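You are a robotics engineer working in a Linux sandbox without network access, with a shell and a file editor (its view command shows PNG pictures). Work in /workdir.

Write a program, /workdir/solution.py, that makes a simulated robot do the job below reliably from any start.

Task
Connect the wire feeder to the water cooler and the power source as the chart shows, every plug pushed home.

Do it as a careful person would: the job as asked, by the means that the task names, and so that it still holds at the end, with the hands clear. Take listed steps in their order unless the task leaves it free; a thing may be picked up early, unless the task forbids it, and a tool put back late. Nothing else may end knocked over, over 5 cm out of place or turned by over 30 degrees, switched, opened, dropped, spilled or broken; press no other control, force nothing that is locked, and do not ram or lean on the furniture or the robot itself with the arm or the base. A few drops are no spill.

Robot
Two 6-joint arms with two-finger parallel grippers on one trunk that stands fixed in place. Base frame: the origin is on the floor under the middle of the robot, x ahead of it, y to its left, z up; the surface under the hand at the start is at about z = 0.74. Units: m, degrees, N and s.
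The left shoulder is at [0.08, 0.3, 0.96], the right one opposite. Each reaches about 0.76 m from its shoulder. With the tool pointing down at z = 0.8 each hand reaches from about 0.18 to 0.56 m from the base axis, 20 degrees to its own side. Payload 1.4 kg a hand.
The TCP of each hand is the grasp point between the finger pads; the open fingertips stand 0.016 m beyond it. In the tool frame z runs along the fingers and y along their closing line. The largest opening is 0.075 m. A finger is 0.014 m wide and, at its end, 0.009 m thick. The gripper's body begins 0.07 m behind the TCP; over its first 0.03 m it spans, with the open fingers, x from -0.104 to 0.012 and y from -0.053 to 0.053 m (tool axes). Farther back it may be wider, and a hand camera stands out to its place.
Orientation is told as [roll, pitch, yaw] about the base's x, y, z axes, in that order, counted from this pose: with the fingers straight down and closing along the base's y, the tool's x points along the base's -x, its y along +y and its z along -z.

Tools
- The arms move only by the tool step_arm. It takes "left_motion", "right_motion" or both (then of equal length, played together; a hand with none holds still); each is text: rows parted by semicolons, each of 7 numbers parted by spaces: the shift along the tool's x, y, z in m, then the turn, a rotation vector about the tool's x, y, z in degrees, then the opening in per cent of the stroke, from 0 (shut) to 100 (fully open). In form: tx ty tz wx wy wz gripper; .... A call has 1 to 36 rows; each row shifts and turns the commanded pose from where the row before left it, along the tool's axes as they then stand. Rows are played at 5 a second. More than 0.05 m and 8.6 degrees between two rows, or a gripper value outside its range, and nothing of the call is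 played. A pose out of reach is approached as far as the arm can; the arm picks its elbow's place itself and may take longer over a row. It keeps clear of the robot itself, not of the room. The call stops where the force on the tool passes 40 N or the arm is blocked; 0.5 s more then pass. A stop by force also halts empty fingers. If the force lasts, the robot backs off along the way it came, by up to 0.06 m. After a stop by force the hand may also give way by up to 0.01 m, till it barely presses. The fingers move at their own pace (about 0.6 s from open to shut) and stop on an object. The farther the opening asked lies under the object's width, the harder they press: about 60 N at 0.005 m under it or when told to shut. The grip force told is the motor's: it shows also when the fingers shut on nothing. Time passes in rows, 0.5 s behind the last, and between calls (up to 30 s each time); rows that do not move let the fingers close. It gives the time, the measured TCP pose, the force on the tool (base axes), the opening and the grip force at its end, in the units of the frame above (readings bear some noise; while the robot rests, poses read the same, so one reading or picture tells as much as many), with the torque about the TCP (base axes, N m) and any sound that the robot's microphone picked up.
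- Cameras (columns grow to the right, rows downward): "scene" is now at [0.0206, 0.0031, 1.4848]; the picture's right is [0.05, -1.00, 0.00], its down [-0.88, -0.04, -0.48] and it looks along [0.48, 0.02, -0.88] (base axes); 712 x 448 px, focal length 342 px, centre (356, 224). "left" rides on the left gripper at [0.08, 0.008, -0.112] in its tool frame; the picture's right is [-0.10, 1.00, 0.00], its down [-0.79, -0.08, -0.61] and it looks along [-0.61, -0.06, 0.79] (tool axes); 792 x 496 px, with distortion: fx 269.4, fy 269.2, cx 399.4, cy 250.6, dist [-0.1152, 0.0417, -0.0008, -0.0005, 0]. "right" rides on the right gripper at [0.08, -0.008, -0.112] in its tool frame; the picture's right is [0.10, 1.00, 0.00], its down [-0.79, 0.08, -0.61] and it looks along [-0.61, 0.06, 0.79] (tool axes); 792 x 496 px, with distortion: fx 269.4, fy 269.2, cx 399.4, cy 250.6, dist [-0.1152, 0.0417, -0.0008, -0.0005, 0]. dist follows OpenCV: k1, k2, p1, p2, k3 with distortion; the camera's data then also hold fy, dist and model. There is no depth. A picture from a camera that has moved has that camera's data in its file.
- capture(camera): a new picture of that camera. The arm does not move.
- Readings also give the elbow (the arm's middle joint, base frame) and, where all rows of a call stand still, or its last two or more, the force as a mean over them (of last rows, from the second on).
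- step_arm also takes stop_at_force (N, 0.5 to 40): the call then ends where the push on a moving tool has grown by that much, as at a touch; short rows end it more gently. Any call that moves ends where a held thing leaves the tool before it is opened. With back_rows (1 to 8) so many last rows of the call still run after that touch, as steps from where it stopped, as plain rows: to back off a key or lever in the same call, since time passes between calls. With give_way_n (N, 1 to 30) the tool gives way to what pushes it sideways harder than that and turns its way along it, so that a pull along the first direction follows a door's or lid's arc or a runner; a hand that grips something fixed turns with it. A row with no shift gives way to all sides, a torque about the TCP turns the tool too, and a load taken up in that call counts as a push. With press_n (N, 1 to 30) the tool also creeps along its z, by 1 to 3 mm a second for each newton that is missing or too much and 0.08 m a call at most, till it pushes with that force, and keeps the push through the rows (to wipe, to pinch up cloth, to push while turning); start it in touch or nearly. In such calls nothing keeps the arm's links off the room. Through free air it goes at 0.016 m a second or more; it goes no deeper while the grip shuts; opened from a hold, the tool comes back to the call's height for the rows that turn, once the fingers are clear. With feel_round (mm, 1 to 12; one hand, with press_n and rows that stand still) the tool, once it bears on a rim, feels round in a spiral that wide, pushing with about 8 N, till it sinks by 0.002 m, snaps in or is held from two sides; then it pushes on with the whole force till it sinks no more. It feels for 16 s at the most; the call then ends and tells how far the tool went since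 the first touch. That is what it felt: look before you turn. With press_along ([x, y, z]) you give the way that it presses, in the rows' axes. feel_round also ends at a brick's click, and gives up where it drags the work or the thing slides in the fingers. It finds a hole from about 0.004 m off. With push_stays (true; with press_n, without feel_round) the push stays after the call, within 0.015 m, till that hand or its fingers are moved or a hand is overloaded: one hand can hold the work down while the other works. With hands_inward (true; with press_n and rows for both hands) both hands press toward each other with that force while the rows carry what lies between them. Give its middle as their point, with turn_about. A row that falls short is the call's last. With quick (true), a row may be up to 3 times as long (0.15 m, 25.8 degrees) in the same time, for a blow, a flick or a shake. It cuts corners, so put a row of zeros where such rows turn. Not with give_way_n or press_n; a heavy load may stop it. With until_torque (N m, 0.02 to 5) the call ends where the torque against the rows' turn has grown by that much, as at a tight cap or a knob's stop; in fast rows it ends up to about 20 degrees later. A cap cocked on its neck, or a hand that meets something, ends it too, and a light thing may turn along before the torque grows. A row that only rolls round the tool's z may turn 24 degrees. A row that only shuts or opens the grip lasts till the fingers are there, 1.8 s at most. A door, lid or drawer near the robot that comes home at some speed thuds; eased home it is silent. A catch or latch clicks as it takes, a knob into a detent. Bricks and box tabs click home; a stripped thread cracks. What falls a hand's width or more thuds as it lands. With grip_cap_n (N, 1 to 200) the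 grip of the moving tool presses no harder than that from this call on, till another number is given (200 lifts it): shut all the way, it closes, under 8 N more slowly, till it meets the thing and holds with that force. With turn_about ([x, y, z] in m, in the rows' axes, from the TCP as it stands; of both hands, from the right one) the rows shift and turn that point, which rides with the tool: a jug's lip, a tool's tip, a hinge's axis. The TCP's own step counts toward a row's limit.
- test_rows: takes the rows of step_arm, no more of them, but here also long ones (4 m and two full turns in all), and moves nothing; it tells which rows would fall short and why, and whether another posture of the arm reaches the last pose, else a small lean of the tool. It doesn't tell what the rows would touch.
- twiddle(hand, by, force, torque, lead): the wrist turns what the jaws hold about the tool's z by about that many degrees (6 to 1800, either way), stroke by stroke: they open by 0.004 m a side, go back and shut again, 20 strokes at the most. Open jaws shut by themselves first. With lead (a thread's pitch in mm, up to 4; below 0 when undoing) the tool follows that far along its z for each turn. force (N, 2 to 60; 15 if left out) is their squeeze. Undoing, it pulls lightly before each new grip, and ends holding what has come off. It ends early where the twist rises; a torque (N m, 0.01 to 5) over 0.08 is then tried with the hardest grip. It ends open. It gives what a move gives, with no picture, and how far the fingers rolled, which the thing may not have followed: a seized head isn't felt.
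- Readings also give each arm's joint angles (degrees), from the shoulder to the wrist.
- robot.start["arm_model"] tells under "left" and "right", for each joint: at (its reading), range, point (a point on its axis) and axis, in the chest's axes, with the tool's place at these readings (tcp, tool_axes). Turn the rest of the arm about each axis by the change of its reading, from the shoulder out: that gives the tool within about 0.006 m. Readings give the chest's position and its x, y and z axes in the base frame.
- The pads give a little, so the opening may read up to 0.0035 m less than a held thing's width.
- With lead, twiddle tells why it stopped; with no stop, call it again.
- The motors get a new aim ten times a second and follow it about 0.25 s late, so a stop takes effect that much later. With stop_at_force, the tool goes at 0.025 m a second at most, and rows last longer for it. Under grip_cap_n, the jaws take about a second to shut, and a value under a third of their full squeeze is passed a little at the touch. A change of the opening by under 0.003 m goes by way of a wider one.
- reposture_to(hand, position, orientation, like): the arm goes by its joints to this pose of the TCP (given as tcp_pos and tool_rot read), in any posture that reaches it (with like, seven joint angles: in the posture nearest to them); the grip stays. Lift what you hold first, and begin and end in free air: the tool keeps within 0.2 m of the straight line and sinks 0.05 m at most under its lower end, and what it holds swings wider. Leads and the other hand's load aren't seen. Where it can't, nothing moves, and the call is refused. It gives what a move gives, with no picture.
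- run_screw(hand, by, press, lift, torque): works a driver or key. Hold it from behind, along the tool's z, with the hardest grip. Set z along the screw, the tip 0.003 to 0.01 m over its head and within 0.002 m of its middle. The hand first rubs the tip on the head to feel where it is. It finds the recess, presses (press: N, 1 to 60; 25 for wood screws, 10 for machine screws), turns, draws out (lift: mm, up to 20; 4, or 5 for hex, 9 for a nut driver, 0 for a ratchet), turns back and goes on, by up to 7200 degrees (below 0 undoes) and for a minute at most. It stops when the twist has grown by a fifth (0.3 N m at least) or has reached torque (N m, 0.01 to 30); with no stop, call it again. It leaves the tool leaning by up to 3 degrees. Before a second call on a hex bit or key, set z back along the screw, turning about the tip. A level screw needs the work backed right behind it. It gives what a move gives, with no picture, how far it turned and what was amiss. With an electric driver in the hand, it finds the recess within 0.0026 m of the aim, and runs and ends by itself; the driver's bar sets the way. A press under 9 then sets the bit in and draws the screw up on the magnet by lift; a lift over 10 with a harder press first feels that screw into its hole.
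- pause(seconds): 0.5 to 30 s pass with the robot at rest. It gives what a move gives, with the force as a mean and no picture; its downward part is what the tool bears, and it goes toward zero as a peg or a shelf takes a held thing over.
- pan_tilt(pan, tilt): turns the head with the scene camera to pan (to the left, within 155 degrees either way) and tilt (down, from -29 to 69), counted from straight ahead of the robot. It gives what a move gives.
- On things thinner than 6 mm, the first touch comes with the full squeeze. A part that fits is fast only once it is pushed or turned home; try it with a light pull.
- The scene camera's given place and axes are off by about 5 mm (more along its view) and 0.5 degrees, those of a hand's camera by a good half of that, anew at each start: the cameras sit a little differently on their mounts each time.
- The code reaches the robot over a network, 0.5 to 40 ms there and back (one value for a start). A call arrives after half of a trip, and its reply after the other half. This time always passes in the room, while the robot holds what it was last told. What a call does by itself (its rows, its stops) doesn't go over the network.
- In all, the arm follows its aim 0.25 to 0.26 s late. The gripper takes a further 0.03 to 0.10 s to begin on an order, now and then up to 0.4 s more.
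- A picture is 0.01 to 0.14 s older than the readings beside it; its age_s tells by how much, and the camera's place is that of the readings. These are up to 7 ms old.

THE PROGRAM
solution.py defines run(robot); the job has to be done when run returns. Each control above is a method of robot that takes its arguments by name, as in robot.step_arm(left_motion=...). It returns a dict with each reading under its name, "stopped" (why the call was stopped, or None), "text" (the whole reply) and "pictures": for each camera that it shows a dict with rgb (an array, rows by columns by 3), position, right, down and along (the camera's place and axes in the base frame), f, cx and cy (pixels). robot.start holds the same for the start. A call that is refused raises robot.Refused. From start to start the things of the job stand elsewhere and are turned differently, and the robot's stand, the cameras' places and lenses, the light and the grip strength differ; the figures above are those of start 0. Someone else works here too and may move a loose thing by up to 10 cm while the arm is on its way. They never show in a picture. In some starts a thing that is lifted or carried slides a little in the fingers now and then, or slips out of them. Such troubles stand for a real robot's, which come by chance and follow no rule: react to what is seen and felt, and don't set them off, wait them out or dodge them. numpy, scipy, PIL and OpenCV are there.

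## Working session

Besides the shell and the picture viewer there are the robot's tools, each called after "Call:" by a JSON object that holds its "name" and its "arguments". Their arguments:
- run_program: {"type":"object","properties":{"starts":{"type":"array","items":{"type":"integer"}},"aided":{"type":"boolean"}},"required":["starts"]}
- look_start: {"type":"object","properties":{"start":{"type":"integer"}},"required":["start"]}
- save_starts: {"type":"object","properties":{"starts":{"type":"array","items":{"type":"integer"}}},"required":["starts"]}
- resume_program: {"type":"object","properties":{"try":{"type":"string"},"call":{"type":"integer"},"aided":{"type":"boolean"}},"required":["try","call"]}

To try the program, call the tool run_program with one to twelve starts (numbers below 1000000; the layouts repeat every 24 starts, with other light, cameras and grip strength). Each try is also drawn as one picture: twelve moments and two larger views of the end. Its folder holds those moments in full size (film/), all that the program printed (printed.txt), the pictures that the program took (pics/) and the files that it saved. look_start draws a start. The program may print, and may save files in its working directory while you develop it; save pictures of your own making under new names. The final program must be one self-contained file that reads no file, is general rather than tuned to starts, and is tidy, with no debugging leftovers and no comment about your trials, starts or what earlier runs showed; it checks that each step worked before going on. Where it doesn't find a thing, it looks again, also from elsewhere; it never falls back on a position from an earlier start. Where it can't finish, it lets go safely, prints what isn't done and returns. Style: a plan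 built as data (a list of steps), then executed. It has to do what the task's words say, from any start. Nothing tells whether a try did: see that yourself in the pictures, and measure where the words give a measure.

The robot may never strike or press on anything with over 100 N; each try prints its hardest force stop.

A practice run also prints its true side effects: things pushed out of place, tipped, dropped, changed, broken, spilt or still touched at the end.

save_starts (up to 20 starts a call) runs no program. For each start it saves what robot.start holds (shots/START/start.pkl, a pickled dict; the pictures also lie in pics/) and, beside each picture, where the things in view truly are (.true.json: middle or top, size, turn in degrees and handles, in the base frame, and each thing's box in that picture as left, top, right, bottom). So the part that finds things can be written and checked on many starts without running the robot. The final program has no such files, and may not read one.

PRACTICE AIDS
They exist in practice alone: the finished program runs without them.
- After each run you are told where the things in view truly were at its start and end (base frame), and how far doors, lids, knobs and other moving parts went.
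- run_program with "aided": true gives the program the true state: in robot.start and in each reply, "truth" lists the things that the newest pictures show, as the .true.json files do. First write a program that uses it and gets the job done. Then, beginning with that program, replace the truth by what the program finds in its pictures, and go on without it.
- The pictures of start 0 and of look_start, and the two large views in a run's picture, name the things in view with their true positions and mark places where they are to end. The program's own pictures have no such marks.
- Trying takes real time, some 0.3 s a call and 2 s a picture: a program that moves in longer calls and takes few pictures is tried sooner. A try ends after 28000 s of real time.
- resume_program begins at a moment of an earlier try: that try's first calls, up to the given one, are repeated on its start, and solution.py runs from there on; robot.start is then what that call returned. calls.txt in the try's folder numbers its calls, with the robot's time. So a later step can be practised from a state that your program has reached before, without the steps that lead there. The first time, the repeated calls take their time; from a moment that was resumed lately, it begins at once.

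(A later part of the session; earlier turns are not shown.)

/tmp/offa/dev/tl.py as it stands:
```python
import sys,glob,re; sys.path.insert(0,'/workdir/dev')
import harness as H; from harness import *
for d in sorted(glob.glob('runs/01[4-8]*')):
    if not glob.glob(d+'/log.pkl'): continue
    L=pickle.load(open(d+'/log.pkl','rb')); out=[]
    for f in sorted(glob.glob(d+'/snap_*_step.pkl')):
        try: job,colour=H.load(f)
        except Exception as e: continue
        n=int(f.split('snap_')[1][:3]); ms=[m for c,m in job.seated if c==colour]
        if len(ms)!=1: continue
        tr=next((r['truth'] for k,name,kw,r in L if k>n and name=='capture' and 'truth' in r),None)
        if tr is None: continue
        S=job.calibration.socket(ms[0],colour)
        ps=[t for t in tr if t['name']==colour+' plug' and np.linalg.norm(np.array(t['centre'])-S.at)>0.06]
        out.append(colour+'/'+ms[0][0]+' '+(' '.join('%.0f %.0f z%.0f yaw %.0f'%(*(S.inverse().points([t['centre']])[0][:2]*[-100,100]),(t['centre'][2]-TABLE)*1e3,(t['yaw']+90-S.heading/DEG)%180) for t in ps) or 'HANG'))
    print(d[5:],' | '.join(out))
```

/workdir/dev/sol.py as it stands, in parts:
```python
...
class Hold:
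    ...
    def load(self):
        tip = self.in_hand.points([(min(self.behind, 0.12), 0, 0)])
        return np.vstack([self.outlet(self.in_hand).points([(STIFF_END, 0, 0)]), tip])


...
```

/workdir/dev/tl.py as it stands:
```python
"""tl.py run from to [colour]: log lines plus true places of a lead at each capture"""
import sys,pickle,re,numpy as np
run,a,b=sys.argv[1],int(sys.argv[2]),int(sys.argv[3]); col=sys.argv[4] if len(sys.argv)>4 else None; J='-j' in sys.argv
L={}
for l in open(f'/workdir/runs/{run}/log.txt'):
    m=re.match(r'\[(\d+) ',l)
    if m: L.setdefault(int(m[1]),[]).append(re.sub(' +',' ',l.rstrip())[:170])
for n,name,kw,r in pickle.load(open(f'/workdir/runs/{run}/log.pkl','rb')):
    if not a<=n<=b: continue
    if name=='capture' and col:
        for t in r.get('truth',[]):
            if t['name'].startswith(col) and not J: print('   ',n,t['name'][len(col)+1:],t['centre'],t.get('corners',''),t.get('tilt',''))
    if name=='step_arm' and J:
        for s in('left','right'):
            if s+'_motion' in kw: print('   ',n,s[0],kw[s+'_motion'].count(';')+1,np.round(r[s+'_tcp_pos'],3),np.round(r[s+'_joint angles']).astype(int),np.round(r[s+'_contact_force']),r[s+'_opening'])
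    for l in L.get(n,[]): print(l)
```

View /workdir/runs/039_start70/film.png

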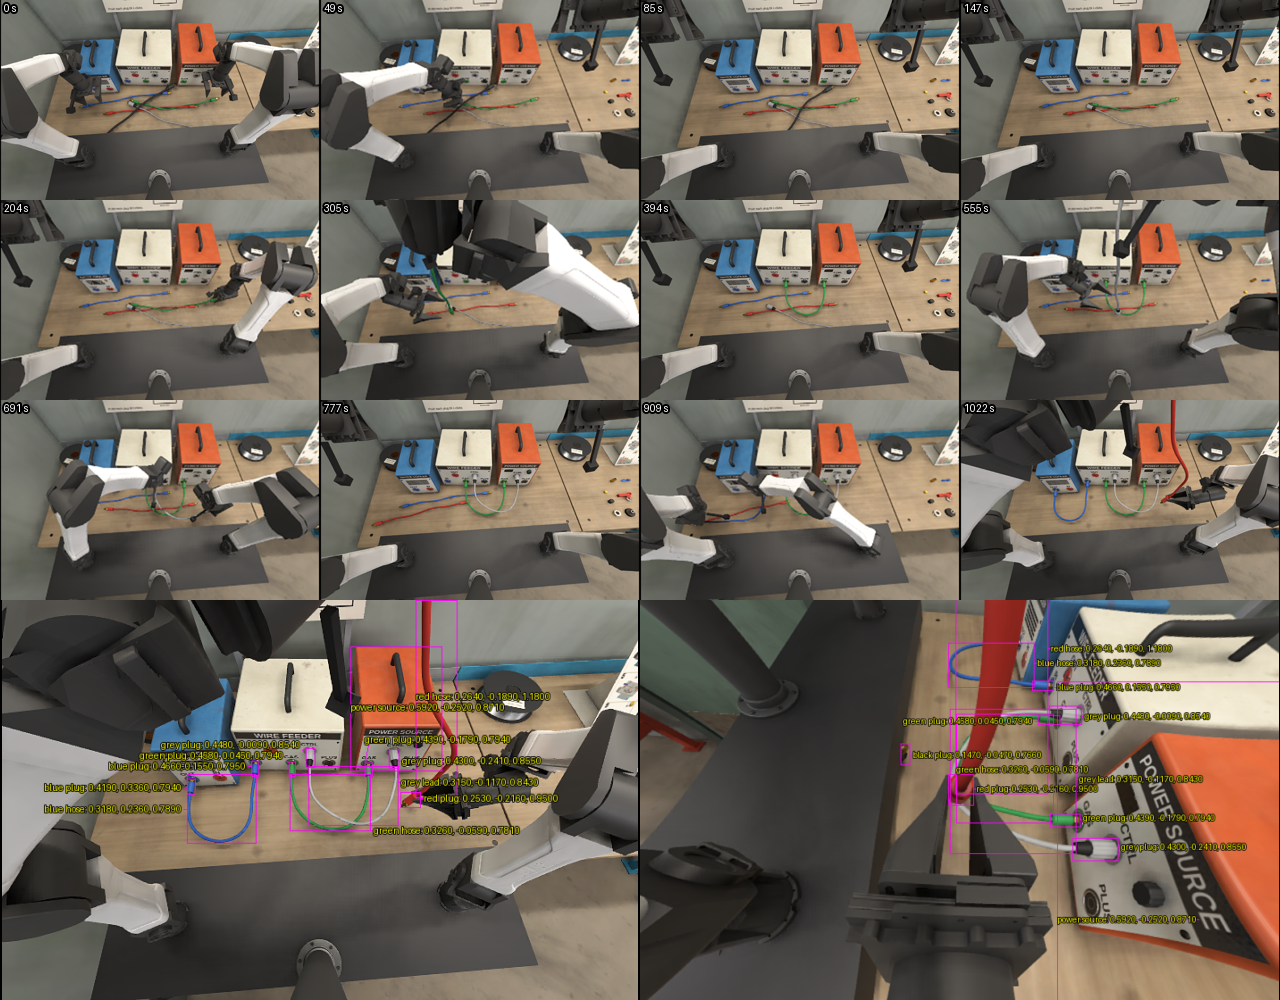

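```bash
cd /workdir/dev; python3 tl.py 039_start66 462 532 -j | cut -c1-140 | grep -v '|'; ls ../runs/039_start66/film
```

```text
    462 l 15 [0.373 0.298 1.207] [  1 -15   0  78  62  91   0] [ 1. -2.  2.] 0.0314
[462 838s] == blue real 2027
[463 838s] hold L -3/+45@75 s28 l0 r-15 m9 match 0.48
    464 l 13 [0.505 0.376 0.825] [-18  40   0  89  38  80  58] [-4. -3.  0.] 0.0314
[465 845s] look left False drift [0. 0. 0.] [0. 0. 0.] [0.6 1.2 0.2 0.1 2.3 0.1]
[465 845s] aimed [0. 3.] -0.8
    466 l 3 [0.511 0.379 0.798] [-18  44   0  89  34  80  58] [-2. -1.  0.] 0.0314
    467 l 8 [0.52  0.384 0.765] [-18  50   0  86  31  80  57] [-2. -0.  4.] 0.0314
    468 l 2 [0.52  0.383 0.764] [-18  50   0  86  31  80  57] [-2. -1.  2.] 0.0161
[468 851s] shut 0.0161 F [-1.7 -1.3 1.9] tool err [-1.1 1.8 1.7] [-0.2 0.1 0.1]
    469 l 3 [0.498 0.372 0.819] [-18  40   0  90  38  79  57] [  8.  -2. -11.] 0.016
[469 852s] hoist L
[469 852s] carry L 6/+16@30 h53 r-75
    470 l 35 [0.429 0.248 1.079] [-6  8  0 80 69 69 53] [ 2.  1. -7.] 0.0165
[470 860s] !! Setback: a move was stopped in row 22 (left hand): the force on the tool passed its limit at 40 N (the readings are from after
[470 860s] hoist L
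[470 860s] carry L 5/+22@45 h53 r-75
    471 l 15 [0.431 0.222 1.137] [-6  3  0 79 63 58 56] [-3. -0. -2.] 0.0
[471 865s] !! Setback: a move was stopped in row 5 (left hand): the held thing left the tool; the commanded pose is now the measured one
[471 865s] !! The blue lead has slipped, and the left hand gives it up.
    472 l 2 [0.431 0.223 1.138] [-6  4  0 79 63 58 56] [-1.  0.  0.] 0.0151
    473 l 11 [0.374 0.3   1.205] [  0 -15   0  78  63  90   0] [ 1. -1.  1.] 0.0151
[474 870s] hold L -12/+44@-20 s28 l20 r0 m12 match 0.33
    475 l 12 [0.605 0.382 0.824] [-10  64   0  42  55  78 -28] [-4. -1.  0.] 0.0313
[476 878s] look left False drift [ 0. -0. 0.] [0. 0. 0.] [0.6 1.2 0.2 0.1 2.3 0.1]
[476 878s] !! Setback: it is not where it was seen
    477 l 12 [0.376 0.301 1.208] [  0 -14   0  76  63  90   0] [-0.  0. -1.] 0.0313
[478 882s] hold L -6/+46@-4 s92 l20 r0 m9 match 0.31
    479 l 11 [0.54  0.394 0.827] [-12  45   0  77  38  83 -15] [-4. -2. -0.] 0.0219
[480 889s] look left False drift [0. 0. 0.] [0. 0. 0.] [0.6 1.2 0.2 0.1 2.3 0.1]
[480 889s] !! Setback: it is not where it was seen
    481 l 11 [0.375 0.302 1.202] [  0 -16   0  80  61  90   0] [1. 0. 2.] 0.0219
[482 892s] hold L -0/+44@32 s152 l0 r0 m5 match 0.28
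    483 l 11 [0.486 0.363 0.825] [-11  50   0  68  61  88  20] [-3. -0.  0.] 0.0219
[484 899s] look left False drift [0. 0. 0.] [0. 0. 0.] [0.6 1.2 0.2 0.1 2.3 0.1]
[484 899s] !! Setback: it is not where it was seen
    485 l 11 [0.374 0.302 1.206] [ -1 -15   0  78  62  90   0] [ 0. -1.  1.] 0.0219
[486 903s] hold L 2/+41@51 s188 l0 r0 m-0 match 0.30
    487 l 11 [0.462 0.338 0.824] [-10  42   0  82  54  88  41] [-5. -2.  1.] 0.0219
[488 910s] aimed [-0.4 24.6] 0.9
    489 l 4 [0.445 0.361 0.795] [-14  43   0  89  48  88  39] [ 1. -1.  1.] 0.0219
    490 l 8 [0.448 0.365 0.758] [-14  48   0  90  42  88  38] [-0. -0.  1.] 0.0219
    491 l 2 [0.448 0.366 0.758] [-14  48   0  90  42  88  38] [-1. -1.  2.] 0.0001
[491 916s] shut 0.0001 F [-0.7 -1.1 1.5] tool err [-1. 1. -0.1] [ 0.1 -0. -0.2]
[491 916s] !! Setback: the fingers did not close on it alone
    492 l 2 [0.447 0.366 0.757] [-14  48   0  90  42  88  38] [-2.  0.  0.] 0.0149
    493 l 3 [0.442 0.358 0.822] [-13  39   0  89  51  89  39] [-1.  0. -0.] 0.0149
    494 l 11 [0.376 0.299 1.205] [  0 -15   0  78  62  90   0] [1. 1. 1.] 0.0149
[495 921s] hold L -12/+44@-19 s28 l20 r0 m12 match 0.39
    496 l 12 [0.598 0.379 0.828] [-10  61   0  47  53  79 -27] [-4. -2.  0.] 0.031
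[497 929s] look left False drift [ 0. -0. 0.] [0. 0. 0.] [0.6 1.1 0.2 0.1 2.2 0.1]
[497 929s] !! Setback: it is not where it was seen
    498 l 12 [0.38  0.301 1.206] [  0 -14   0  77  62  90   0] [-1.  1. -3.] 0.031
[499 932s] hold L -6/+46@-3 s92 l20 r0 m9 match 0.26
    500 l 11 [0.536 0.393 0.821] [-12  45   0  79  36  83 -14] [-5. -2.  0.] 0.0222
[501 940s] look left False drift [0. 0. 0.] [0. 0. 0.] [0.6 1.1 0.2 0.1 2.2 0.1]
[501 940s] !! Setback: it is not where it was seen
    502 l 11 [0.376 0.297 1.207] [  1 -15   0  77  62  91   0] [-0.  1. -1.] 0.0222
[503 944s] hold L 3/+37@95 s236 l0 r-15 m-11 match 0.36
    504 l 15 [0.436 0.288 0.825] [ -6  20   0 122  23  88  90] [ 1. -1.  2.] 0.0222
[505 952s] aimed [ 0.2 -4.9] 2.3
    506 l 3 [0.452 0.295 0.794] [ -6  27   0 120  18  88  91] [-2. -0.  1.] 0.0222
    507 l 8 [0.459 0.304 0.762] [ -8  33   0 119  13  88  90] [-1.  1.  8.] 0.0222
    508 l 2 [0.451 0.302 0.759] [ -8  34   0 118  15  88  90] [-5.  0. 10.] 0.0001
[508 958s] shut 0.0001 F [-5.1 0.4 10.1] tool err [-0. 9.5 -2.1] [-2.6 0.4 0. ]
[508 958s] !! Setback: the fingers did not close on it alone
    509 l 2 [0.458 0.304 0.761] [ -8  34   0 119  13  88  90] [-0. -1.  7.] 0.0151
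    510 l 3 [0.447 0.289 0.822] [ -5  22   0 120  23  89  92] [ 2. -0. -2.] 0.0151
    511 l 15 [0.374 0.3   1.205] [  0 -16   0  79  61  90   0] [ 0. -0. -0.] 0.0151
    513 r 14 [ 0.295 -0.104  0.882] [ 33   2   0 126  35  66 -53] [1. 0. 1.] 0.0374
    515 r 14 [ 0.377 -0.299  1.205] [  0 -15   0  78  62  90   0] [ 1. -1.  3.] 0.0374
    516 l 14 [ 0.327 -0.028  0.88 ] [ 46  24   0 100  34  68 -40] [-2.  1. -0.] 0.0151
    518 l 14 [0.376 0.302 1.204] [ -1 -15   0  79  61  89  -1] [-1.  0. -4.] 0.0151
[518 992s] hold L -9/+42@0 s104 l20 r0 m8 match 0.00
    519 l 11 [0.565 0.358 0.824] [-7 49  0 70 40 86 -6] [-3. -0. -0.] 0.022
[520 995s] look left False drift [-0. 0. 0.] [0. 0. 0.] [0.7 1.1 0.3 0.1 2.2 0.1]
[520 995s] aimed [ 2.9 -8.8] 18.5
    521 l 7 [0.574 0.348 0.795] [-6 54  0 67 39 92 12] [-0. -1.  0.] 0.022
    522 l 8 [0.581 0.351 0.759] [-6 60  0 66 34 92 12] [-6. -1.  1.] 0.022
    523 l 2 [0.584 0.352 0.76 ] [-6 60  0 66 34 92 12] [-1. -0.  1.] 0.007
[523 1001s] shut 0.007 F [-0.8 -0.3 0.6] tool err [2.8 0.7 1.1] [ 0.1 -0.4 0. ]
    524 l 3 [0.562 0.345 0.819] [-6 51  0 69 42 92 13] [ 6. -0. -3.] 0.007
[524 1002s] hoist L
[524 1002s] carry L 5/+10@15 h48 r-90
    525 l 36 [0.532 0.316 0.887] [-5 48  0 58 64 86 15] [ 4. -1. -6.] 0.007
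[525 1009s] !! Setback: a move was stopped in row 9 (left hand): the force on the tool passed its limit at 40 N (the readings are from after
[525 1009s] hoist L
[525 1009s] carry L 5/+10@15 h48 r-60
    526 l 25 [0.516 0.302 0.895] [-4 42  0 66 61 86 17] [ 4. -1. -8.] 0.007
[526 1015s] !! Setback: a move was stopped in row 5 (left hand): the force on the tool passed its limit at 40 N (the readings are from after
[526 1015s] hoist L
[526 1015s] carry L 7/+11@15 h48 r-75
    527 l 29 [0.505 0.291 0.951] [-3 41  0 55 74 83 18] [  4.  -0. -13.] 0.007
[527 1020s] !! Setback: a move was stopped in row 8 (left hand): the force on the tool passed its limit at 40 N (the readings are from after
[527 1020s] !! The blue lead is caught, and the left hand gives it up.
    528 l 2 [0.505 0.286 0.956] [-3 40  0 55 74 82 18] [ 0.  0. -1.] 0.0222
    529 l 8 [0.374 0.3   1.208] [  0 -15   0  77  62  90   1] [ 0.  0. -2.] 0.0222
[530 1024s] hold L 10/+29@28 s140 l40 r0 m6 match 0.35
    531 l 11 [0.383 0.219 0.819] [ 23  10   0 139   2 118  44] [0. 0. 1.] 0.0222
[532 1031s] look left False drift [-0. -0. 0.] [0. 0. 0.] [0.7 1.1 0.3 0.1 2.2 0.1]
[532 1031s] !! Setback: it is not where it was seen
00_0s.png
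01_41s.png
02_128s.png
03_204s.png
04_369s.png
05_581s.png
06_741s.png
07_838s.png
08_933s.png
09_1024s.png
10_1137s.png
11_1229s.png
```

```bash
cd /workdir/dev; python3 tl.py 039_start68 348 470 | cut -c1-170 | grep -v '|'; grep -A1 -E 'push L' ../runs/039_start68/log.txt | tail -9 | cut -c1-900
```

```text
[348 609s] == blue real 1545
[349 609s] hold L -1/+46@85 s36 flip l0 r0 m12 match 0.63
[351 618s] look left False drift [0. 0. 0.] [0. 0. 0.] [ 0.3 1. 0.1 0.5 1.3 -4.3]
[351 618s] aimed [0. 2.5] -0.2
[354 624s] shut 0.0162 F [0.6 0.5 2.5] tool err [-0. -1.3 0.1] [-0.1 0.1 0. ]
[355 625s] hoist L
[355 625s] carry L 18/+21@75 h56 dip-20 r-75
[357 639s] carry L 8/+1@15 h61 dip-20 r-120
[358 645s] take R
[360 650s] fit 1 m-0.08 moved [ 32.8 -66.4 68.8] [ 10.3 -11.6] tilt 15.9 b2.8
[360 650s] fit 1 m1.12 moved [-84.7 122.4 75.3] [-0.9 2.2] tilt 1.9 b-4.9
[362 655s] fit 1 m1.08 moved [-11.6 -18. 13. ] [-3.6 0.6] tilt 3.8 b-3.0
[364 658s] fit 1 m1.04 moved [-4.2 -4.9 2.4] [-1.4 4. ] tilt 3.8 b-4.6
[364 658s] carry L 19/+10@25 h51 dip-20 r-120
[366 664s] fit 1 m0.90 moved [-32.6 -18.1 27.3] [ 5.1 -12.7] tilt 14.2 b-0.5
[368 667s] fit 1 m0.91 moved [7.6 9.7 0. ] [ 4.6 -10.6] tilt 12.1 b2.9
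[370 671s] fit 1 m0.93 moved [1.4 5.3 0.4] [ 4. -10.5] tilt 11.8 b0.4
[370 671s] hangs [ 9. -9. 12.]
[376 678s] fit 3 m0.85 moved [-9.3 -0.3 9.2] [ 3.7 -1.3] tilt 14.0 b2.0 TTT
[380 685s] shut 0.0159
[380 685s] taken 0.0159 [0.1 0. 1.9]
[381 687s] letgo L
[381 687s] carry L 20/+22@90 h42 r-60 R 20/-7@-30 h42 r45
[382 693s] carry R 14/+16@15 h63 dip-50 r15 L 25/+15@165 h30 dip60
[385 704s] take L
[387 710s] fit 1 m-0.00 moved [29.6 62.7 71.2] [18.4 11.7] tilt 22.1 b7.8
[387 710s] fit 1 m0.56 moved [ -16.6 -154.1 -76.2] [ 1.3 -30.4] tilt 30.1 b-1.8
[389 714s] fit 1 m0.35 moved [45.7 64.1 15.4] [-10.5 -17.4] tilt 20.0 b-1.9
[389 714s] fit 1 m0.50 moved [ 72.4 -136.7 -112. ] [ -5. -13.7] tilt 14.3 b-2.3
[391 719s] fit 1 m0.49 moved [17.9 75.2 -6.1] [ 1.7 -4. ] tilt 4.1 b1.6
[391 719s] fit 1 m0.88 moved [-29.8 -35.2 3.7] [ -2.3 -23.3] tilt 23.1 b-1.6
[393 723s] fit 1 m0.88 moved [-7.4 12.8 0.5] [ 0.3 -19.4] tilt 19.1 b3.2
[395 727s] fit 1 m0.97 moved [ 20.1 -18. -26.1] [ 3. -24.4] tilt 24.3 b-0.7
[397 730s] fit 1 m0.98 moved [12.4 8. -9.3] [ 1.7 -23.4] tilt 23.1 b2.4
[397 730s] carry R 21/+20@17 h61 dip-50 r13
[399 733s] fit 1 m0.98 moved [ 8.6 33.7 10.2] [ 6.6 -14.8] tilt 16.0 b0.6
[401 736s] fit 1 m1.04 moved [ 3.4 -0.4 -3.2] [ 3.7 -21.5] tilt 21.6 b2.9
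[403 740s] fit 1 m0.99 moved [-9.7 10. 10.9] [ 8. -18.3] tilt 19.8 b1.2
[403 740s] hangs [ 5. -3. 2.]
[405 743s] look left False drift [0. 0. 0.] [0. 0. 0.] [ 0.3 1. 0.1 0.5 1.3 -4.3]
[409 748s] look left False drift [0. 0. 0.] [0. 0. 0.] [ 0.3 1. 0.1 0.6 1.4 -4.3]
[409 748s] fit 3 m0.86 moved [-34.1 -15.7 23.7] [-7.4 -9. ] tilt 26.9 b-2.6 FTF
[412 755s] shut 0.0157
[412 755s] taken 0.0157 [0.2 0. 0.2]
[413 757s] carry R 20/-9@-30 h42 r45 L 20/+22@30 h42 r-30
[414 761s] carry R 8/+7@0 h6 L 21/+44@81 h7
[416 764s] rise -0.9/-1 est 88
[418 766s] look right False drift [ 0. 0. -0.] [0. 0. 0.] [-0.1 0.2 0.5 2.4 -0.6 -2.7]
[418 766s] push Rf roll 0 held [ 0.1 -0. 1. ]
[436 790s] tips rim -2.3 [1.1 -0.5 1.4:(3.1 -0.7 2.5 1N)(5.4 -1.2 2.0 5N)(7.2 -1.2 2.0 7N)(7.9 -1.2 1.8 7N)(10.4 -2.2 2.8 9N)(13.0 -3.5 4.2 15N)(17.4 -3.6 4.9 14N) =11.9]
[439 795s] carry L 8/+25@2 h6
[441 798s] rise 1.4/2 est 92
[443 800s] push Lc roll 0 held [0.2 0. 1.6]
[469 847s] !! Setback: the plug did not find the socket
[469 847s] tips rim -10.2 [0.2 1.2 -0.9:(-8.7 1.4 -2.4 10N) =-0.6] [0.0 1.8 1.5:(-8.8 1.9 1.6 6N) =-0.8] [0.4 -1.2 1.2:(-8.7 -0.4 1.4 6N) =-0.7] [0.1 0.9 -3.5:(-9.0 1.0 -
[470 848s] carry L 8/+25@2 h6
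--
[443 800s] push Lc roll 0 held [0.2 0.  1.6] 
[469 847s] !! Setback: the plug did not find the socket
--
[474 851s] push Lc roll 0 held [0.2 0.  1.8] 
[522 940s] !! Setback: the plug did not find the socket
--
[589 1045s] push Lc roll -50 held [-0.2  0.   7.4] 
[617 1092s] !! Setback: the plug did not find the socket
```

```bash
cd /workdir/dev; grep -E 'tips' ../runs/039_start68/log.txt | tail -3 | cut -c1-800; python3 - <<'E'
import cv2,numpy as np,glob,json
def pic(run,n):
    # n-th call -> picture
    import pickle
    log=pickle.load(open(f'/workdir/runs/{run}/log.pkl','rb'))
    caps=[c for c,name,kw,r in log if name=='capture']
    fs=sorted(glob.glob(f'/workdir/runs/{run}/pics/*.png'))[3:]
    return cv2.imread(fs[caps.index(n)])
def R(i,w=712): return cv2.resize(i,(w,int(w*i.shape[0]/i.shape[1])))[:440]
a=[R(cv2.imread('/workdir/runs/039_start66/film/07_838s.png')),R(cv2.imread('/workdir/runs/039_start66/film/08_933s.png'))]
b=[R(pic('039_start66',465)),R(pic('039_start66',480))]
c=[R(pic('039_start68',441)),R(pic('039_start68',443))]
cv2.imwrite('g.png',np.vstack([np.hstack(a),np.hstack(b),np.hstack(c)]))
E
```

```text
[534 957s]    tips  pull:(11.4 2.6 -0.5 -5N)(8.9 4.1 -0.9 -11N)(-0.8 4.1 -3.5 -2N)(-43.7 -0.2 -32.1 -2N)
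[582 1033s]    tips  rim -0.1 [0.9 0.1 0.0:(5.5 -1.3 1.8 4N)(7.6 -1.6 2.0 5N)(9.4 -1.6 1.6 6N)(10.1 -2.2 1.4 7N)(12.3 -2.8 2.1 10N)(15.8 -3.9 3.1 16N)(18.8 -3.9 2.8 15N) =12.8]
[617 1092s]    tips  rim -5.6 [-0.2 1.3 0.6:(-4.6 1.9 0.6 7N) =-1.1] [-0.2 -0.2 -1.9:(-3.6 0.7 -2.6 2N) =-0.0] [0.3 3.7 2.3:(-3.7 4.7 2.3 6N) =-0.2] [0.3 3.4 -1.1:(-3.5 4.2 -1.0 3N) =0.0] [0.6 -1.2 1.5:(-3.0 -0.9 1.5 7N) =0.6] [0.7 -2.3 -0.4:(-3.2 -1.1 -1.1 7N) =0.4] [0.7 1.1 4.1:(-3.5 1.3 3.9 9N) =0.1]
```

View /workdir/dev/g.png

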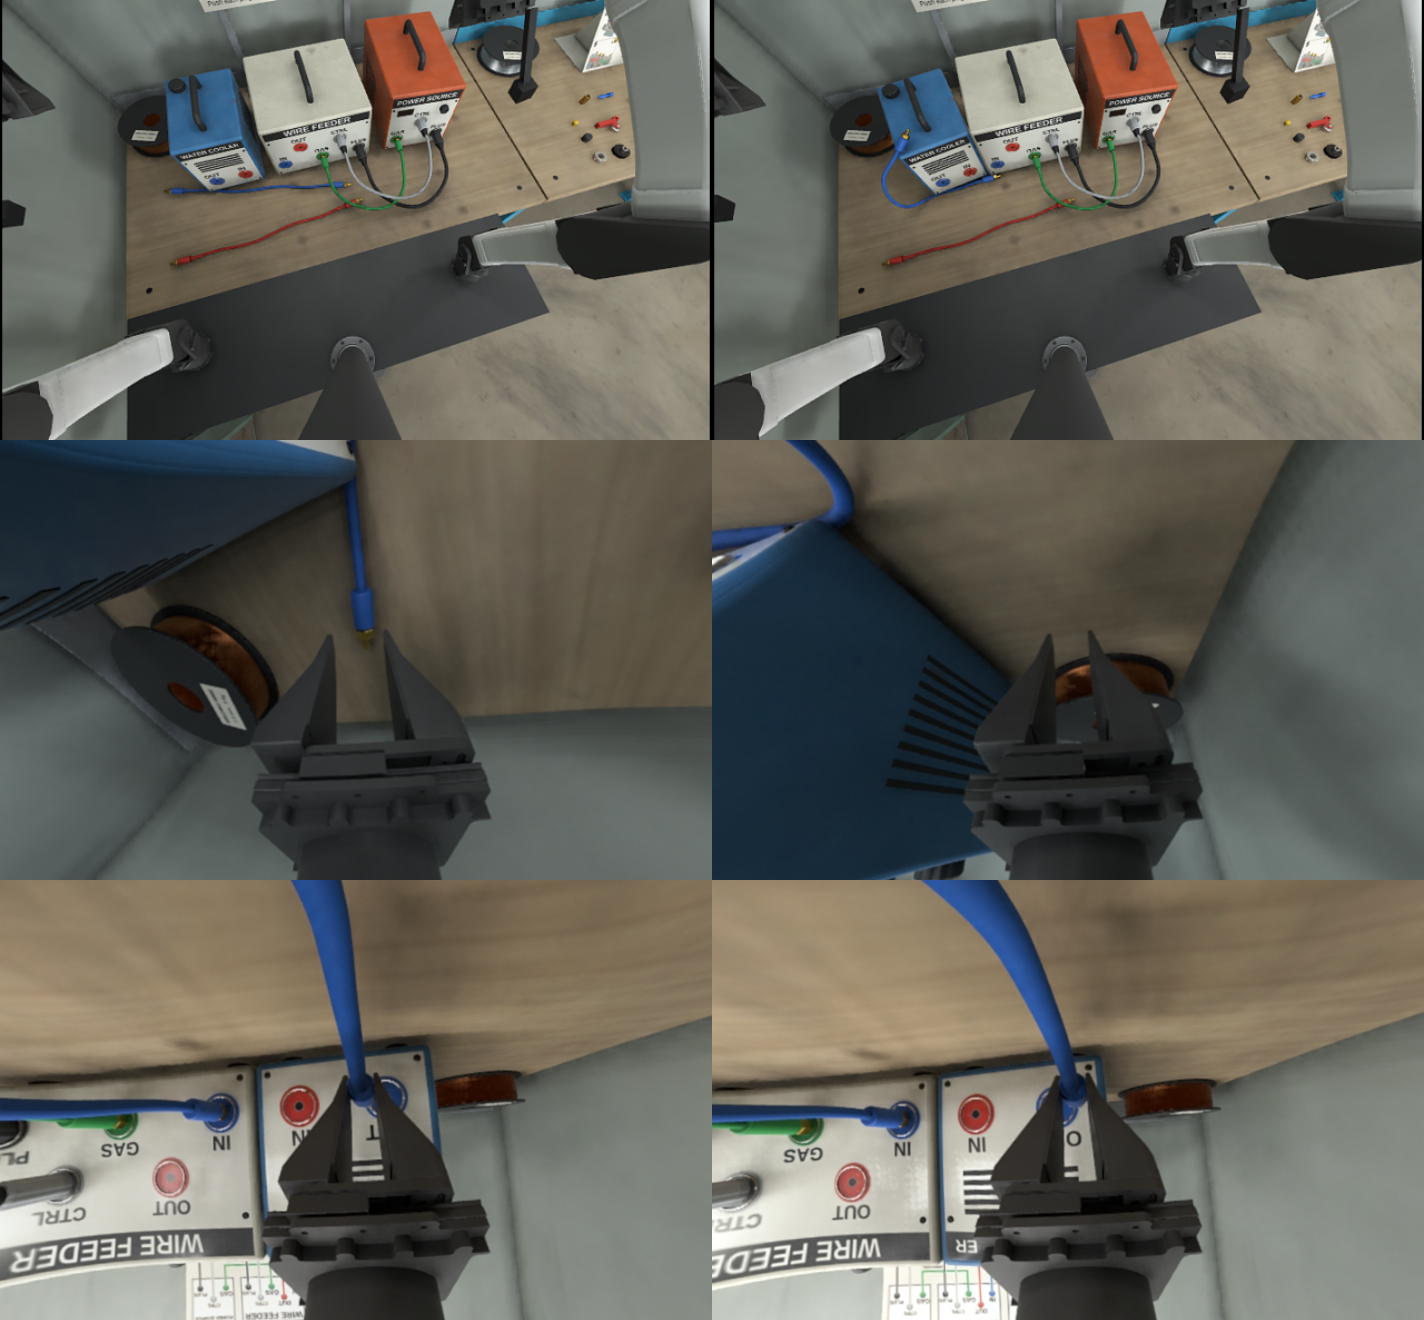

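```bash
cd /workdir; cat src/p3_calib.py
```

```text
# ------------------------------------------------------------------------------ machines and calibration


def panel_edges(design):
    """The dark-to-bright edges on a front panel, as pairs of points in the panel's frame."""
    def circle(u, v, radius, count):
        angle = 2 * np.pi * (np.arange(count)[:, None] + [0, 0.01]) / count
        return on_panel(np.stack([u + radius * np.cos(angle), v + radius * np.sin(angle)], -1))

    def line(*corners):
        return outline(on_panel(corners), 8 * MM)

    across, low, high = design.screws
    edges = [circle(u, v, RING_RADIUS / MM, 24) for u, v in design.sockets.values()]
    edges += [circle(u, v, 3.3, 8) for u in (-across, across) for v in (low, high)]
    edges += [line((a, c), (b, c), (b, d), (a, d), (a, c)) for a, b, c, d in design.prints]
    a, b, c, _ = design.band
    edges.append(line((a, c), (b, c)))
    if design.paint:
        edges.append(line((a, c), (b, c), (b, -39), (a, -39), (a, c))[round((b - a) / 8):])
    return np.vstack(edges)


def panel_probes(design, from_above):
    """Points on a machine, in its panel's frame, by the look that they have."""
    probes = {look: [] for look in ("blue", "red", "green", "ink", "paper")}
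    for colour, place in design.sockets.items():
        if colour != "grey":
            probes[colour if colour != "black" else "ink"] += list(on_panel(place + grid((-9, 9), (-9, 9))))
    a, b, c, d = design.band
    probes["ink"] += list(on_panel(grid(np.linspace(a + 6, b - 6, 6), [c + 3, d - 3])))
    probes["paper"] += list(on_panel(grid(np.linspace(a + 15, b - 15, 5), [-29])))
    probes["paper"] += list(on_panel(grid([a + 8, b - 8], [30, 70])))
    if from_above and design.paint:
        half = design.width / 2 - 0.02
        probes[design.paint] += list(grid((0.02, 0.08, 0.14), (-half, half), [design.top - SOCKET_ROW]))
    return {look: np.array(points) for look, points in probes.items() if points}


EDGES = {name: panel_edges(design) for name, design in MACHINES.items()}


def machine_match(view, name, evidence, panels):
    """How much the picture looks like a machine with its panel at these poses in the camera's frame."""
    total = 0
    for look, points in panel_probes(MACHINES[name], view.camera == "scene").items():
        uv, inside = view.pixels(panels.points(points))
        total = total + (sample(evidence[look], uv) * inside).sum(-1)
    return total


class Calibration:
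    """A Kalman filter for the machines' places and for the errors of the cameras and the joints.

    An arm's errors are those of its six joints, and that of its hand's place in the first posture.
    """

    SLOTS = {"cooler": slice(0, 3), "feeder": slice(3, 6), "power": slice(6, 9), "scene": slice(9, 15),
             "left": slice(15, 24), "right": slice(24, 33)}
    MACHINE_SPREAD = [0.02, 0.02, 5 * DEG]
    SCENE_SPREAD = [0.004, 0.004, 0.008, 0.6 * DEG, 0.6 * DEG, 0.6 * DEG]
    ARM_SAG = [0, 0.5 * DEG, 0.7 * DEG, 0, 0, 0, 0.001, 0, -0.002]
    ARM_SPREAD = [0.5 * DEG, 0.5 * DEG, 0.6 * DEG, 3 * DEG, 2 * DEG, 3.5 * DEG, 0.003, 0.003, 0.003]
    ARM_TILT = spin(1, -0.9 * DEG)
    PICTURE_SPREAD = [0.0012] * 3 + [0.35 * DEG] * 3
    MOUNT_SPREAD = np.array([0.003, 0.003, 0.005, 0.2 * DEG, 0.2 * DEG, 0.2 * DEG])

    def __init__(self, first_tools, mounts):
        self.first_tool = dict(first_tools)
        self.first_joints = {side: backward(side, tool) for side, tool in first_tools.items()}
        self.told_mount, self.mount = dict(mounts), dict(mounts)
        self.state = np.r_[np.zeros(15), self.ARM_SAG * 2]
        self.covariance = np.diag(np.square(self.MACHINE_SPREAD * 3 + self.SCENE_SPREAD + self.ARM_SPREAD * 2))

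    def panel(self, name, state=None):
        x, y, heading = (self.state if state is None else state)[self.SLOTS[name]]
        return level(x, y, SOCKET_ROW, heading)

    @property
    def front(self):
        """The frame of the bench: in front of the feeder's middle, in line with the cooler's panel."""
        feeder, cooler = self.panel("feeder"), self.panel("cooler")
        middle = feeder.toward(cooler, 0.5)
        return middle @ level((middle.inverse() @ cooler).at[0], (middle.inverse() @ feeder).at[1], 0, 0)

    def socket(self, name, colour):
        """The socket's mouth; x points into it."""
        return self.panel(name) @ Pose(on_panel(MACHINES[name].sockets[colour]), np.eye(3))

    def stand(self, side, state=None):
        """The frame in which an arm's model holds."""
        error = (self.state if state is None else state)[self.SLOTS[side]]
        hand = forward(side, self.first_joints[side] + error[:6]).at
        return Pose(self.first_tool[side].at + error[6:] - self.ARM_TILT @ hand, self.ARM_TILT)

    def true_joints(self, side, read, state=None):
        return backward(side, read) + (self.state if state is None else state)[self.SLOTS[side]][:6]

    def read_joints(self, side, q):
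        return q - self.state[self.SLOTS[side]][:6]

    def tool(self, side, q, state=None):
        return self.stand(side, state) @ forward(side, q)

    def joints(self, side, tool):
        return backward(side, self.stand(side).inverse() @ tool)

    def true_tool(self, side, read, state=None):
        return self.tool(side, self.true_joints(side, read, state), state)

    def read_tool(self, side, tool):
        return forward(side, self.read_joints(side, self.joints(side, tool)))

    def balls(self, side, q, opening):
        centres, radii = arm_balls(side, q, opening)
        return self.stand(side).points(centres), radii

    def camera(self, view, state=None):
        side = view.camera
        if side == "scene":
            return view.read.nudged((self.state if state is None else state)[self.SLOTS[side]])
        return self.true_tool(side, view.read @ self.told_mount[side].inverse(), state) @ self.mount[side]

    def fit_mount(self, view, opening):
        """Finds where a hand's camera really sits from the outline of its open fingers."""
        finger = outline(FINGER_OUTLINE + [0, opening / 2, 0], 3.5 * MM)
        edges = np.vstack([finger[:, ::-1], finger * [1, -1, 1]])
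        told = self.told_mount[view.camera]

        def edges_at(x):
            mount = told.nudged(x)
            return (edges - mount.at) @ mount.axes

        fits = [fit_edges(view, edges_at, np.diag(self.MOUNT_SPREAD ** -2), np.r_[x, y, 0, 0, 0, 0], (8, 6, 4, 3, 2))
                for x, y in grid((-0.002, 0.002), (-0.002, 0.002))]
        x, _, matched, _ = max(fits, key=lambda fit: fit[2])
        if matched > 0.6 * len(edges):
            self.mount[view.camera] = told.nudged(x)
        return matched > 0.6 * len(edges)

    def find_machines(self, view):
        """Looks anew, in the head camera's picture, for each machine that is not where it is thought to be."""
        evidence = view.evidence(view.robot, 0.2)
        into_camera = view.pose.inverse()
        shares = []
        for name, way in (("feeder", 0), ("cooler", 1), ("power", -1)):
            def panel_at(x):
                return into_camera @ level(x[..., 0], x[..., 1], SOCKET_ROW, x[..., 2])

            def score(x):
                return machine_match(view, name, evidence, panel_at(x))

            def fitted(place):
                x, _, matched, _ = fit_edges(view, lambda x: panel_at(place + x).points(EDGES[name]),
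                                             np.diag(np.power(self.MACHINE_SPREAD, -2)), np.zeros(3), (4, 3, 2, 2), view.robot)
                return matched / len(EDGES[name]), place + x

            slot = self.SLOTS[name]
            share = fitted(self.state[slot])[0]
            if share < 0.6:
                starts = self.places_beside_feeder(name, way) if way else grid(
                    np.arange(0.2, 0.75, 0.012), np.arange(-0.55, 0.55, 0.015), np.arange(-60, 61, 8) * DEG)
                best = starts[np.argsort(-score(starts))[:60]]
                guesses = [climb(score, some, [0.008, 0.008, 3 * DEG])[0] for some in (best, *best[::12])]
                better, place = max(map(fitted, guesses), key=lambda fit: fit[0])
                if better > 1.2 * share:
                    share, self.state[slot] = better, place
                    self.covariance[slot], self.covariance[:, slot] = 0, 0
                    self.covariance[slot, slot] = np.diag(np.square(self.MACHINE_SPREAD))
            shares.append(share)
        return shares

    def places_beside_feeder(self, name, way):
        feeder = self.panel("feeder")
        apart = (MACHINES["feeder"].width + MACHINES[name].width) / 2
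        near = grid(np.arange(-0.12, 0.12, 0.008), way * (apart + np.arange(0, 0.18, 0.008)), np.arange(-24, 25, 4) * DEG)
        return np.column_stack([feeder.points(near * [1, 1, 0])[:, :2], near[:, 2] + feeder.heading])

    def update(self, view, hidden, wide=False):
        """Fits the panels in a picture. On success the picture's pose and the calibration are corrected."""
        spread = np.array(self.PICTURE_SPREAD) * (0.3 if view.camera == "scene" else 3 if wide else 1)
        prior = np.diag(np.r_[np.zeros(33), spread ** 2])
        prior[:33, :33] = self.covariance
        view.pose = self.camera(view)
        shown = {}
        for name, edges in EDGES.items():
            panel = self.panel(name)
            facing = unit(panel.points(edges[:, 0]) - view.pose.at) @ panel.ahead > 0.2
            shown[name] = edges[facing & (view.project(panel.points(edges[:, 0]))[1] | wide)]
        if sum(len(edges) for edges in shown.values()) < 40:
            return False

        def camera_at(x):
            return self.camera(view, self.state + x[:33]).nudged(x[33:])

        def edges_at(x):
            back = camera_at(x).inverse()
            return np.vstack([(back @ self.panel(name, self.state + x[:33])).points(edges)
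                              for name, edges in shown.items()])

        start = self.rough_fit(view, camera_at, prior) if wide else np.zeros(39)
        spans = (4, 3, 3, 2, 2) if view.camera == "scene" else (10, 8, 6, 4, 3, 2, 2)
        x, information, matched, visible = fit_edges(view, edges_at, np.linalg.inv(prior), start, spans, hidden)
        if matched < max(30, 0.4 * visible) or x @ np.linalg.solve(prior, x) > 60:
            return False
        view.pose = camera_at(x)
        self.state = self.state + x[:33]
        self.covariance = np.linalg.inv(information)[:33, :33] + np.diag([0.0003 ** 2] * 33)
        return True

    def rough_fit(self, view, camera_at, prior):
        """A first guess for update from the panels' colours, while the joints' errors are still unknown."""
        back = view.pose.inverse()
        changes = [back @ camera_at(1e-5 * e) for e in np.eye(39)]
        slope = np.array([np.r_[change.at, turn_vector(change.axes)] for change in changes]).T / 1e-5
        root = np.linalg.cholesky(slope @ prior @ slope.T)
        evidence = view.evidence(view.robot, 0.2)

        def score(x):
            cameras = view.pose.nudged(x @ root.T).inverse()
            return (sum(machine_match(view, name, evidence, cameras @ self.panel(name)) for name in MACHINES)
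                    - 0.3 * (x ** 2).sum(1))

        best, _ = climb(score, 1.3 * RANDOM.normal(size=(3000, 6)), 0.35, rounds=9, brood=40)
        return prior @ slope.T @ np.linalg.solve(root.T, best)

    def boxes(self, seated):
        """The machines with their handles and knobs, and the plugs that sit in them with the start of their cables."""
        boxes = []
        for colour, name in seated:
            lead = LEADS[colour]
            boxes.append(Box(self.socket(name, colour), (lead.pin - lead.length - STIFF_END, -lead.radius, -lead.radius),
                             (0, lead.radius, lead.radius)))
        for name, design in MACHINES.items():
            panel, half, top = self.panel(name), design.width / 2, design.top - SOCKET_ROW
            boxes.append(Box(panel, (0, -half, -0.1), (design.depth, half, top)))
            boxes.append(Box(panel, (0.04, -0.015, top), (design.depth - 0.04, 0.015, top + 0.045)))
            for knob in on_panel(design.knobs) if design.knobs else ():
                boxes.append(Box(panel, knob - [0.022, 0.017, 0.017], knob + [0, 0.017, 0.017]))
        return boxes
```

```bash
cd /workdir; cat src/p4_leads.py | sed -n 1,235p
```

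```text
# ------------------------------------------------------------------------------ plugs and cables

SPINE_STEP = 0.012
PLUG_MATCH = 0.25


def parts_met(lead, plugs, origin, rays):
    """For each plug pose (at its tip, x ahead) and each ray, the part that it meets first, or -1."""
    start = apply(np.swapaxes(plugs.axes, -1, -2), origin - plugs.at).astype(np.float32)
    ox, oy, oz = start.T[..., None]
    dx, dy, dz = np.moveaxis((np.swapaxes(plugs.axes, -1, -2) @ rays.T).astype(np.float32), 1, 0)
    square = dy * dy + dz * dz
    closest = -(oy * dy + oz * dz) / square
    miss = (oy * dz - oz * dy) ** 2 / square
    nearest, met = np.full(dx.shape, np.inf, np.float32), np.full(dx.shape, -1)
    for index, (front, back, first, last, _) in enumerate(lead.parts):
        half = np.sqrt(np.maximum((((first + last) / 2 * MM) ** 2 - miss) / square, 0))
        a, b = (-front * MM - ox) / dx, (-back * MM - ox) / dx
        enter = np.maximum(closest - half, np.minimum(a, b))
        hit = (enter < np.minimum(closest + half, np.maximum(a, b))) & (enter < nearest)
        nearest, met = np.where(hit, enter, nearest), np.where(hit, index, met)
    return met


def fit_plug(sight, lead, pose_at, spread, firmness):
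    """Fits a plug's shape, posed by pose_at(x), to a picture. Returns its pose and a match from -1 to 1."""
    match = sight.matcher(lead, pose_at(np.zeros((1, len(spread))))[0], 2 * spread[1] + 0.002)
    best, _ = climb(lambda x: match(pose_at(x)) - firmness * np.square(x / spread).sum(1), np.zeros(len(spread)), spread,
                    rounds=8, keep=5, brood=14)
    return pose_at(best[None])[0], float(match(pose_at(best[None]))[0])


def fit_hanging(sights, lead, guess, doubt):
    """Fits a plug in the air, whose place is known but for so much doubt, to pictures. Returns its pose, its cable's and a match."""
    middle = level(lead.length / 2, 0, 0, 0)
    cable = replace(lead, parts=((0, 120, *lead.parts[-1][2:]),), radius=lead.cable_radius)
    spread = np.array([0.004, 0.003, 0.004, 3 * DEG, 3 * DEG, 2 * DEG, 2 * DEG])

    def poses(x):
        plugs = (guess @ middle.inverse()).nudged(np.insert(x[:, :5], 3, 0, axis=1)) @ middle
        return plugs, (plugs @ level(-lead.length, 0, 0, 0)).nudged(np.column_stack([0 * x[:, :4], x[:, 5:]]))

    def resemblance(x):
        return sum(sight.resembles(lead, poses(x)[0]) for sight in sights) - np.square(x[:, :3] / doubt) @ [3, 1, 1]

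    def match(x):
        return np.mean([matcher(pose) for pair in matchers for matcher, pose in zip(pair, poses(x))], 0)

    across = np.arange(-doubt, doubt, max(0.004, doubt / 20))
    best, _ = climb(resemblance, grid(across[::2] * 0.6, across, across, *[[0]] * 4), spread * (np.arange(7) < 5), rounds=5)
    for share in (1, 0.4):
        plugs, cables = poses(best[None])
        matchers = [(sight.matcher(lead, plugs[0], 0.008 * share), sight.matcher(cable, cables[0], 0.014 * share)) for sight in sights]
        best, _ = climb(lambda x: match(x) - 0.002 * np.square(x / spread)[:, 3:].sum(1), best, share * spread, rounds=7, keep=5, brood=18)
    plugs, cables = poses(best[None])
    return plugs[0], cables[0], float(match(best[None])[0])


def find_hanging(sight, lead, guess, doubt):
    """A hanging plug as one picture shows it, and how credible that is."""
    plug, _, match = fit_hanging([sight], lead, guess, doubt)
    return plug, match - sight.blends_in(lead, plug) ** 2


def held_plug(view, lead, plug):
    """A held plug's pose, slid along its z and tipped as its top shows from behind against a blank panel.

    The front rim is the first edge that is met on the way down, and the rear is where it gets dark.
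    """
    rises, around = np.arange(0.02, -0.016, -0.0002), np.linspace(-26, 26, 9) * DEG

    def shades(image, behind, radius):
        arc = np.column_stack([np.full(9, -behind), radius * np.sin(around), radius * np.cos(around)])
        pixels = view.project(plug.points(arc + rises[:, None, None] * UP))[0]
        return np.log(sample(cv2.GaussianBlur(image, (0, 0), 0.7), pixels) + 25).mean(2), pixels[:, 4, 1]

    without_print = cv2.morphologyEx(view.rgb, cv2.MORPH_CLOSE, cv2.getStructuringElement(cv2.MORPH_ELLIPSE, (7, 7)))
    shade, rows = shades(without_print, lead.body[0], lead.radius)
    slope = shade[6:] - shade[:-6]
    change = np.abs(slope[14:] - median_filter(slope, (17, 1), mode="nearest")[:-14]).mean(1)
    enough = np.maximum(0.033 + 40 * (rises[22:] - 0.006).clip(0), 0.4 * maximum_filter1d(change, 9, origin=-4)[:-2])
    rim = np.argmax(change[:-2] > enough) + 22
    rear_shade, rear_rows = shades(view.rgb, lead.body[1], lead.rear)
    below = np.flatnonzero(rear_rows < rows[rim])[:75]
    dark = rear_shade[below].mean(1)
    rear = rises[below[np.argmax(dark < 0.7 * dark.min() + 0.3 * shade[rim - 14].mean())]]
    tipping = max((rises[rim] - rear) / np.diff(lead.body)[0], -3 * DEG)
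    return plug.nudged([0, 0, rear + tipping * lead.body[1], 0, -tipping, 0])


def plug_probes(lead):
    """(behind the tip, to the side, toward the camera, weight) of test points on and round a plug, by look."""
    probes = {part[4]: [] for part in lead.parts}
    for front, back, first, last, look in lead.parts:
        radius, body = (first + last) / 2 * MM, first * MM > 0.9 * lead.radius and look == lead.look
        for behind in np.linspace(front + 3, back - 3, 4 if body else 2) * MM:
            probes[look].append((behind, 0, radius, 1 if body else 1.5))
            for way in (-1, 1):
                if body:
                    probes[look].append((behind, way * 0.65 * radius, 0.75 * radius, 1))
                    probes[look].append((behind, way * (radius + 0.004), 0, -0.5))
                elif look == lead.look or front == 0:
                    probes[lead.look].append((behind, way * (radius + 0.005), 0, -0.5))
    probes[lead.look].append((-0.006, 0, 0, -1))
    return {look: np.array(points) for look, points in probes.items()}


@dataclass
class Sighting:
    """One end of a lead: poses along it from the plug's tip backward, and which of them were seen."""
    plug: Pose
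    match: float
    spine: Pose
    behind: np.ndarray
    shown: np.ndarray
    bench: "Bench" = field(repr=False)

    @property
    def credit(self):
        """The match, less something where no cable shows right behind the plug."""
        return self.match - 0.3 * (1 - self.shown[self.behind > 0.085][:8].mean())

    @property
    def course(self):
        """Points close together from the plug's tip to where the cable no longer shows."""
        corners = np.vstack([self.plug.at, self.spine.at[:np.argmax(np.cumsum(self.shown - 0.4)) + 1]])
        return outline(corners, 0.003)[:, 0]


class Sight:
    """What one picture shows where it is not hidden."""

    def __init__(self, view, evidence=None):
        self.view = view
        self.evidence = evidence or view.evidence_aloft()

    def shows(self, look, points):
        """From -1 to 1: whether these points have that look; 0 where they cannot be seen."""
        uv, inside = self.view.project(points)
        return 2 * sample(self.evidence[look], uv) * inside

    def spill(self, look, points):
        """From 0 to 1: whether that look, or one like it, goes on at these points beside a lead."""
        return sample(self.view.looks["neutral" if look in ("dark", "light") else look], self.view.project(points)[0])

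    def blends_in(self, lead, plug):
        """From 0 to 1: whether what lies to the left and right of a plug looks just like it."""
        flanks = grid(-lead.length * np.array([0.1, 0.4, 0.7, 1]), np.array([-1, 1]) * (lead.radius + 0.01), [0])
        return self.spill(lead.look, plug.points(flanks)).mean()

    def resembles(self, lead, plugs):
        """A quick and rough measure of how much there seems to be a plug at these poses."""
        aside = unit(np.cross(plugs.ahead, self.view.pose.at - plugs.at))
        frames = Pose(plugs.at, np.stack([-plugs.ahead, aside, np.cross(aside, plugs.ahead)], -1))
        return sum(self.shows(look, frames.points(at[:, :3])) @ at[:, 3] for look, at in plug_probes(lead).items())

    def matcher(self, lead, guess, slack):
        """A function that tells from -1 to 1 how well plugs at poses near the guess match the picture."""
        view, room = self.view, lead.radius + slack
        near = np.zeros(view.robot.shape, np.uint8)
        fill_hull(near, view.project(guess.points(grid((-lead.parts[-1][1] * MM - 0.004, 0.008), (-room, room), (-room, room))))[0])
        rows, columns = np.nonzero(near)
        if len(rows) < 20:
            return lambda plugs: np.zeros(len(plugs.at))
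        pick = RANDOM.integers(len(rows), size=2500)
        uv = np.column_stack([columns[pick], rows[pick]]) + RANDOM.uniform(-0.5, 0.5, (len(pick), 2))
        rays = view.rays_at(uv)
        gains = np.array([sample(self.evidence[part[4]], uv) for part in lead.parts] + [np.zeros(len(uv))])
        area = max(1, (parts_met(lead, guess[None], view.pose.at, rays) >= 0).sum())
        return lambda plugs: 2 * gains[parts_met(lead, plugs, view.pose.at, rays), np.arange(len(uv))].sum(1) / area


class Bench(Sight):
    """What one picture shows of the bench top."""

    def __init__(self, view, calibration, seated=()):
        rays = view.rays(2)
        reach = (TABLE + 0.015 - view.pose.at[2]) / np.minimum(rays[..., 2], -1e-3)
        cooler = calibration.panel("cooler")
        zones = Box(cooler, (-0.40, -0.98, -0.1), (-0.02, WALL, 0.1)), Box(cooler, (-0.1, -0.76, -0.1), (0.16, WALL, 0.1))
        hidden = np.all([zone.distance(view.pose.at + rays * reach[..., None]) > 0 for zone in zones], 0)
        for box in calibration.boxes(seated):
            hidden |= box.hit_by(view.pose.at, rays) < reach
        super().__init__(view, view.evidence(view.robot | view.enlarged(hidden), 0.5))
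        self.found = {}

    def spots(self, look, height, radius, count):
        """Places on the bench, the thickest patches of that look first."""
        rows, columns = np.nonzero(self.evidence[look] > 0.1)
        if len(rows) == 0:
            return np.zeros((0, 3))
        pick = RANDOM.permutation(len(rows))[:20000]
        rays = self.view.rays_at(np.column_stack([columns[pick], rows[pick]]))
        points = self.view.pose.at + rays * ((height - self.view.pose.at[2]) / np.minimum(rays[:, 2:], -1e-3))
        points = points[np.unique(np.rint(points / 0.005), axis=0, return_index=True)[1]]
        ring = spin(2, np.arange(8) * np.pi / 4)[..., 0]
        inner, outer = (self.shows(look, points[:, None] + k * radius * ring).mean(1) for k in (0.7, 3))
        return points[np.argsort(0.6 * outer - inner)[:count]]

    def plugs(self, lead):
        """The plugs of this lead that lie in view, as (pose, match), the best first."""
        height = TABLE + lead.radius
        middle = np.array([-lead.body.mean(), 0, 0])

        def pose_at(x):
            return level(x[:, 0], x[:, 1], height, x[:, 2]) @ Pose(-middle, np.eye(3))

        def score(x):
            return self.resembles(lead, pose_at(x))

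        spots = self.spots(lead.look, height, lead.radius, 300)
        starts = np.array([(x, y, heading) for x, y, _ in spots for heading in np.arange(20) * np.pi / 10])
        marks = score(starts) if len(starts) else np.zeros(0)
        found = []
        while len(found) < 3 and (marks > 0).any():
            close = np.linalg.norm(starts[:, :2] - starts[np.argmax(marks), :2], axis=1) < 0.03
            x, _ = climb(score, starts[close], [0.003, 0.003, 6 * DEG], rounds=5)
            marks[close | (np.linalg.norm(starts[:, :2] - x[:2], axis=1) < 0.03)] = -1
            plug, match = fit_plug(self, lead, lambda d: pose_at(x + d), np.array([0.002, 0.002, 3 * DEG]), 0.001)
            found.append((plug, match - self.blends_in(lead, plug)))
        found.sort(key=lambda plug: -plug[1])
        middles = [plug.points([middle])[0] for plug, _ in found]
        return [found[i] for i in range(len(found))
                if all(np.linalg.norm(middles[i] - better) > 0.035 for better in middles[:i])]

    def trace(self, lead, start, length):
        """Follows a cable along the x of the start pose. Returns poses along it and how well each shows."""
        height, side = TABLE + lead.cable_radius, lead.cable_radius + 0.007
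        paths = np.array([[[start.at[0], start.at[1], start.heading, 0, 0]]])
        marks = np.zeros(1)
        bends = np.arange(-4, 5) * 5 * DEG
        for _ in range(round(length / SPINE_STEP)):
            parent, bend = np.repeat(np.arange(len(paths)), len(bends)), np.tile(bends, len(paths))
            x, y, heading, last_bend, _ = paths[parent, -1].T
            heading = heading + bend
```

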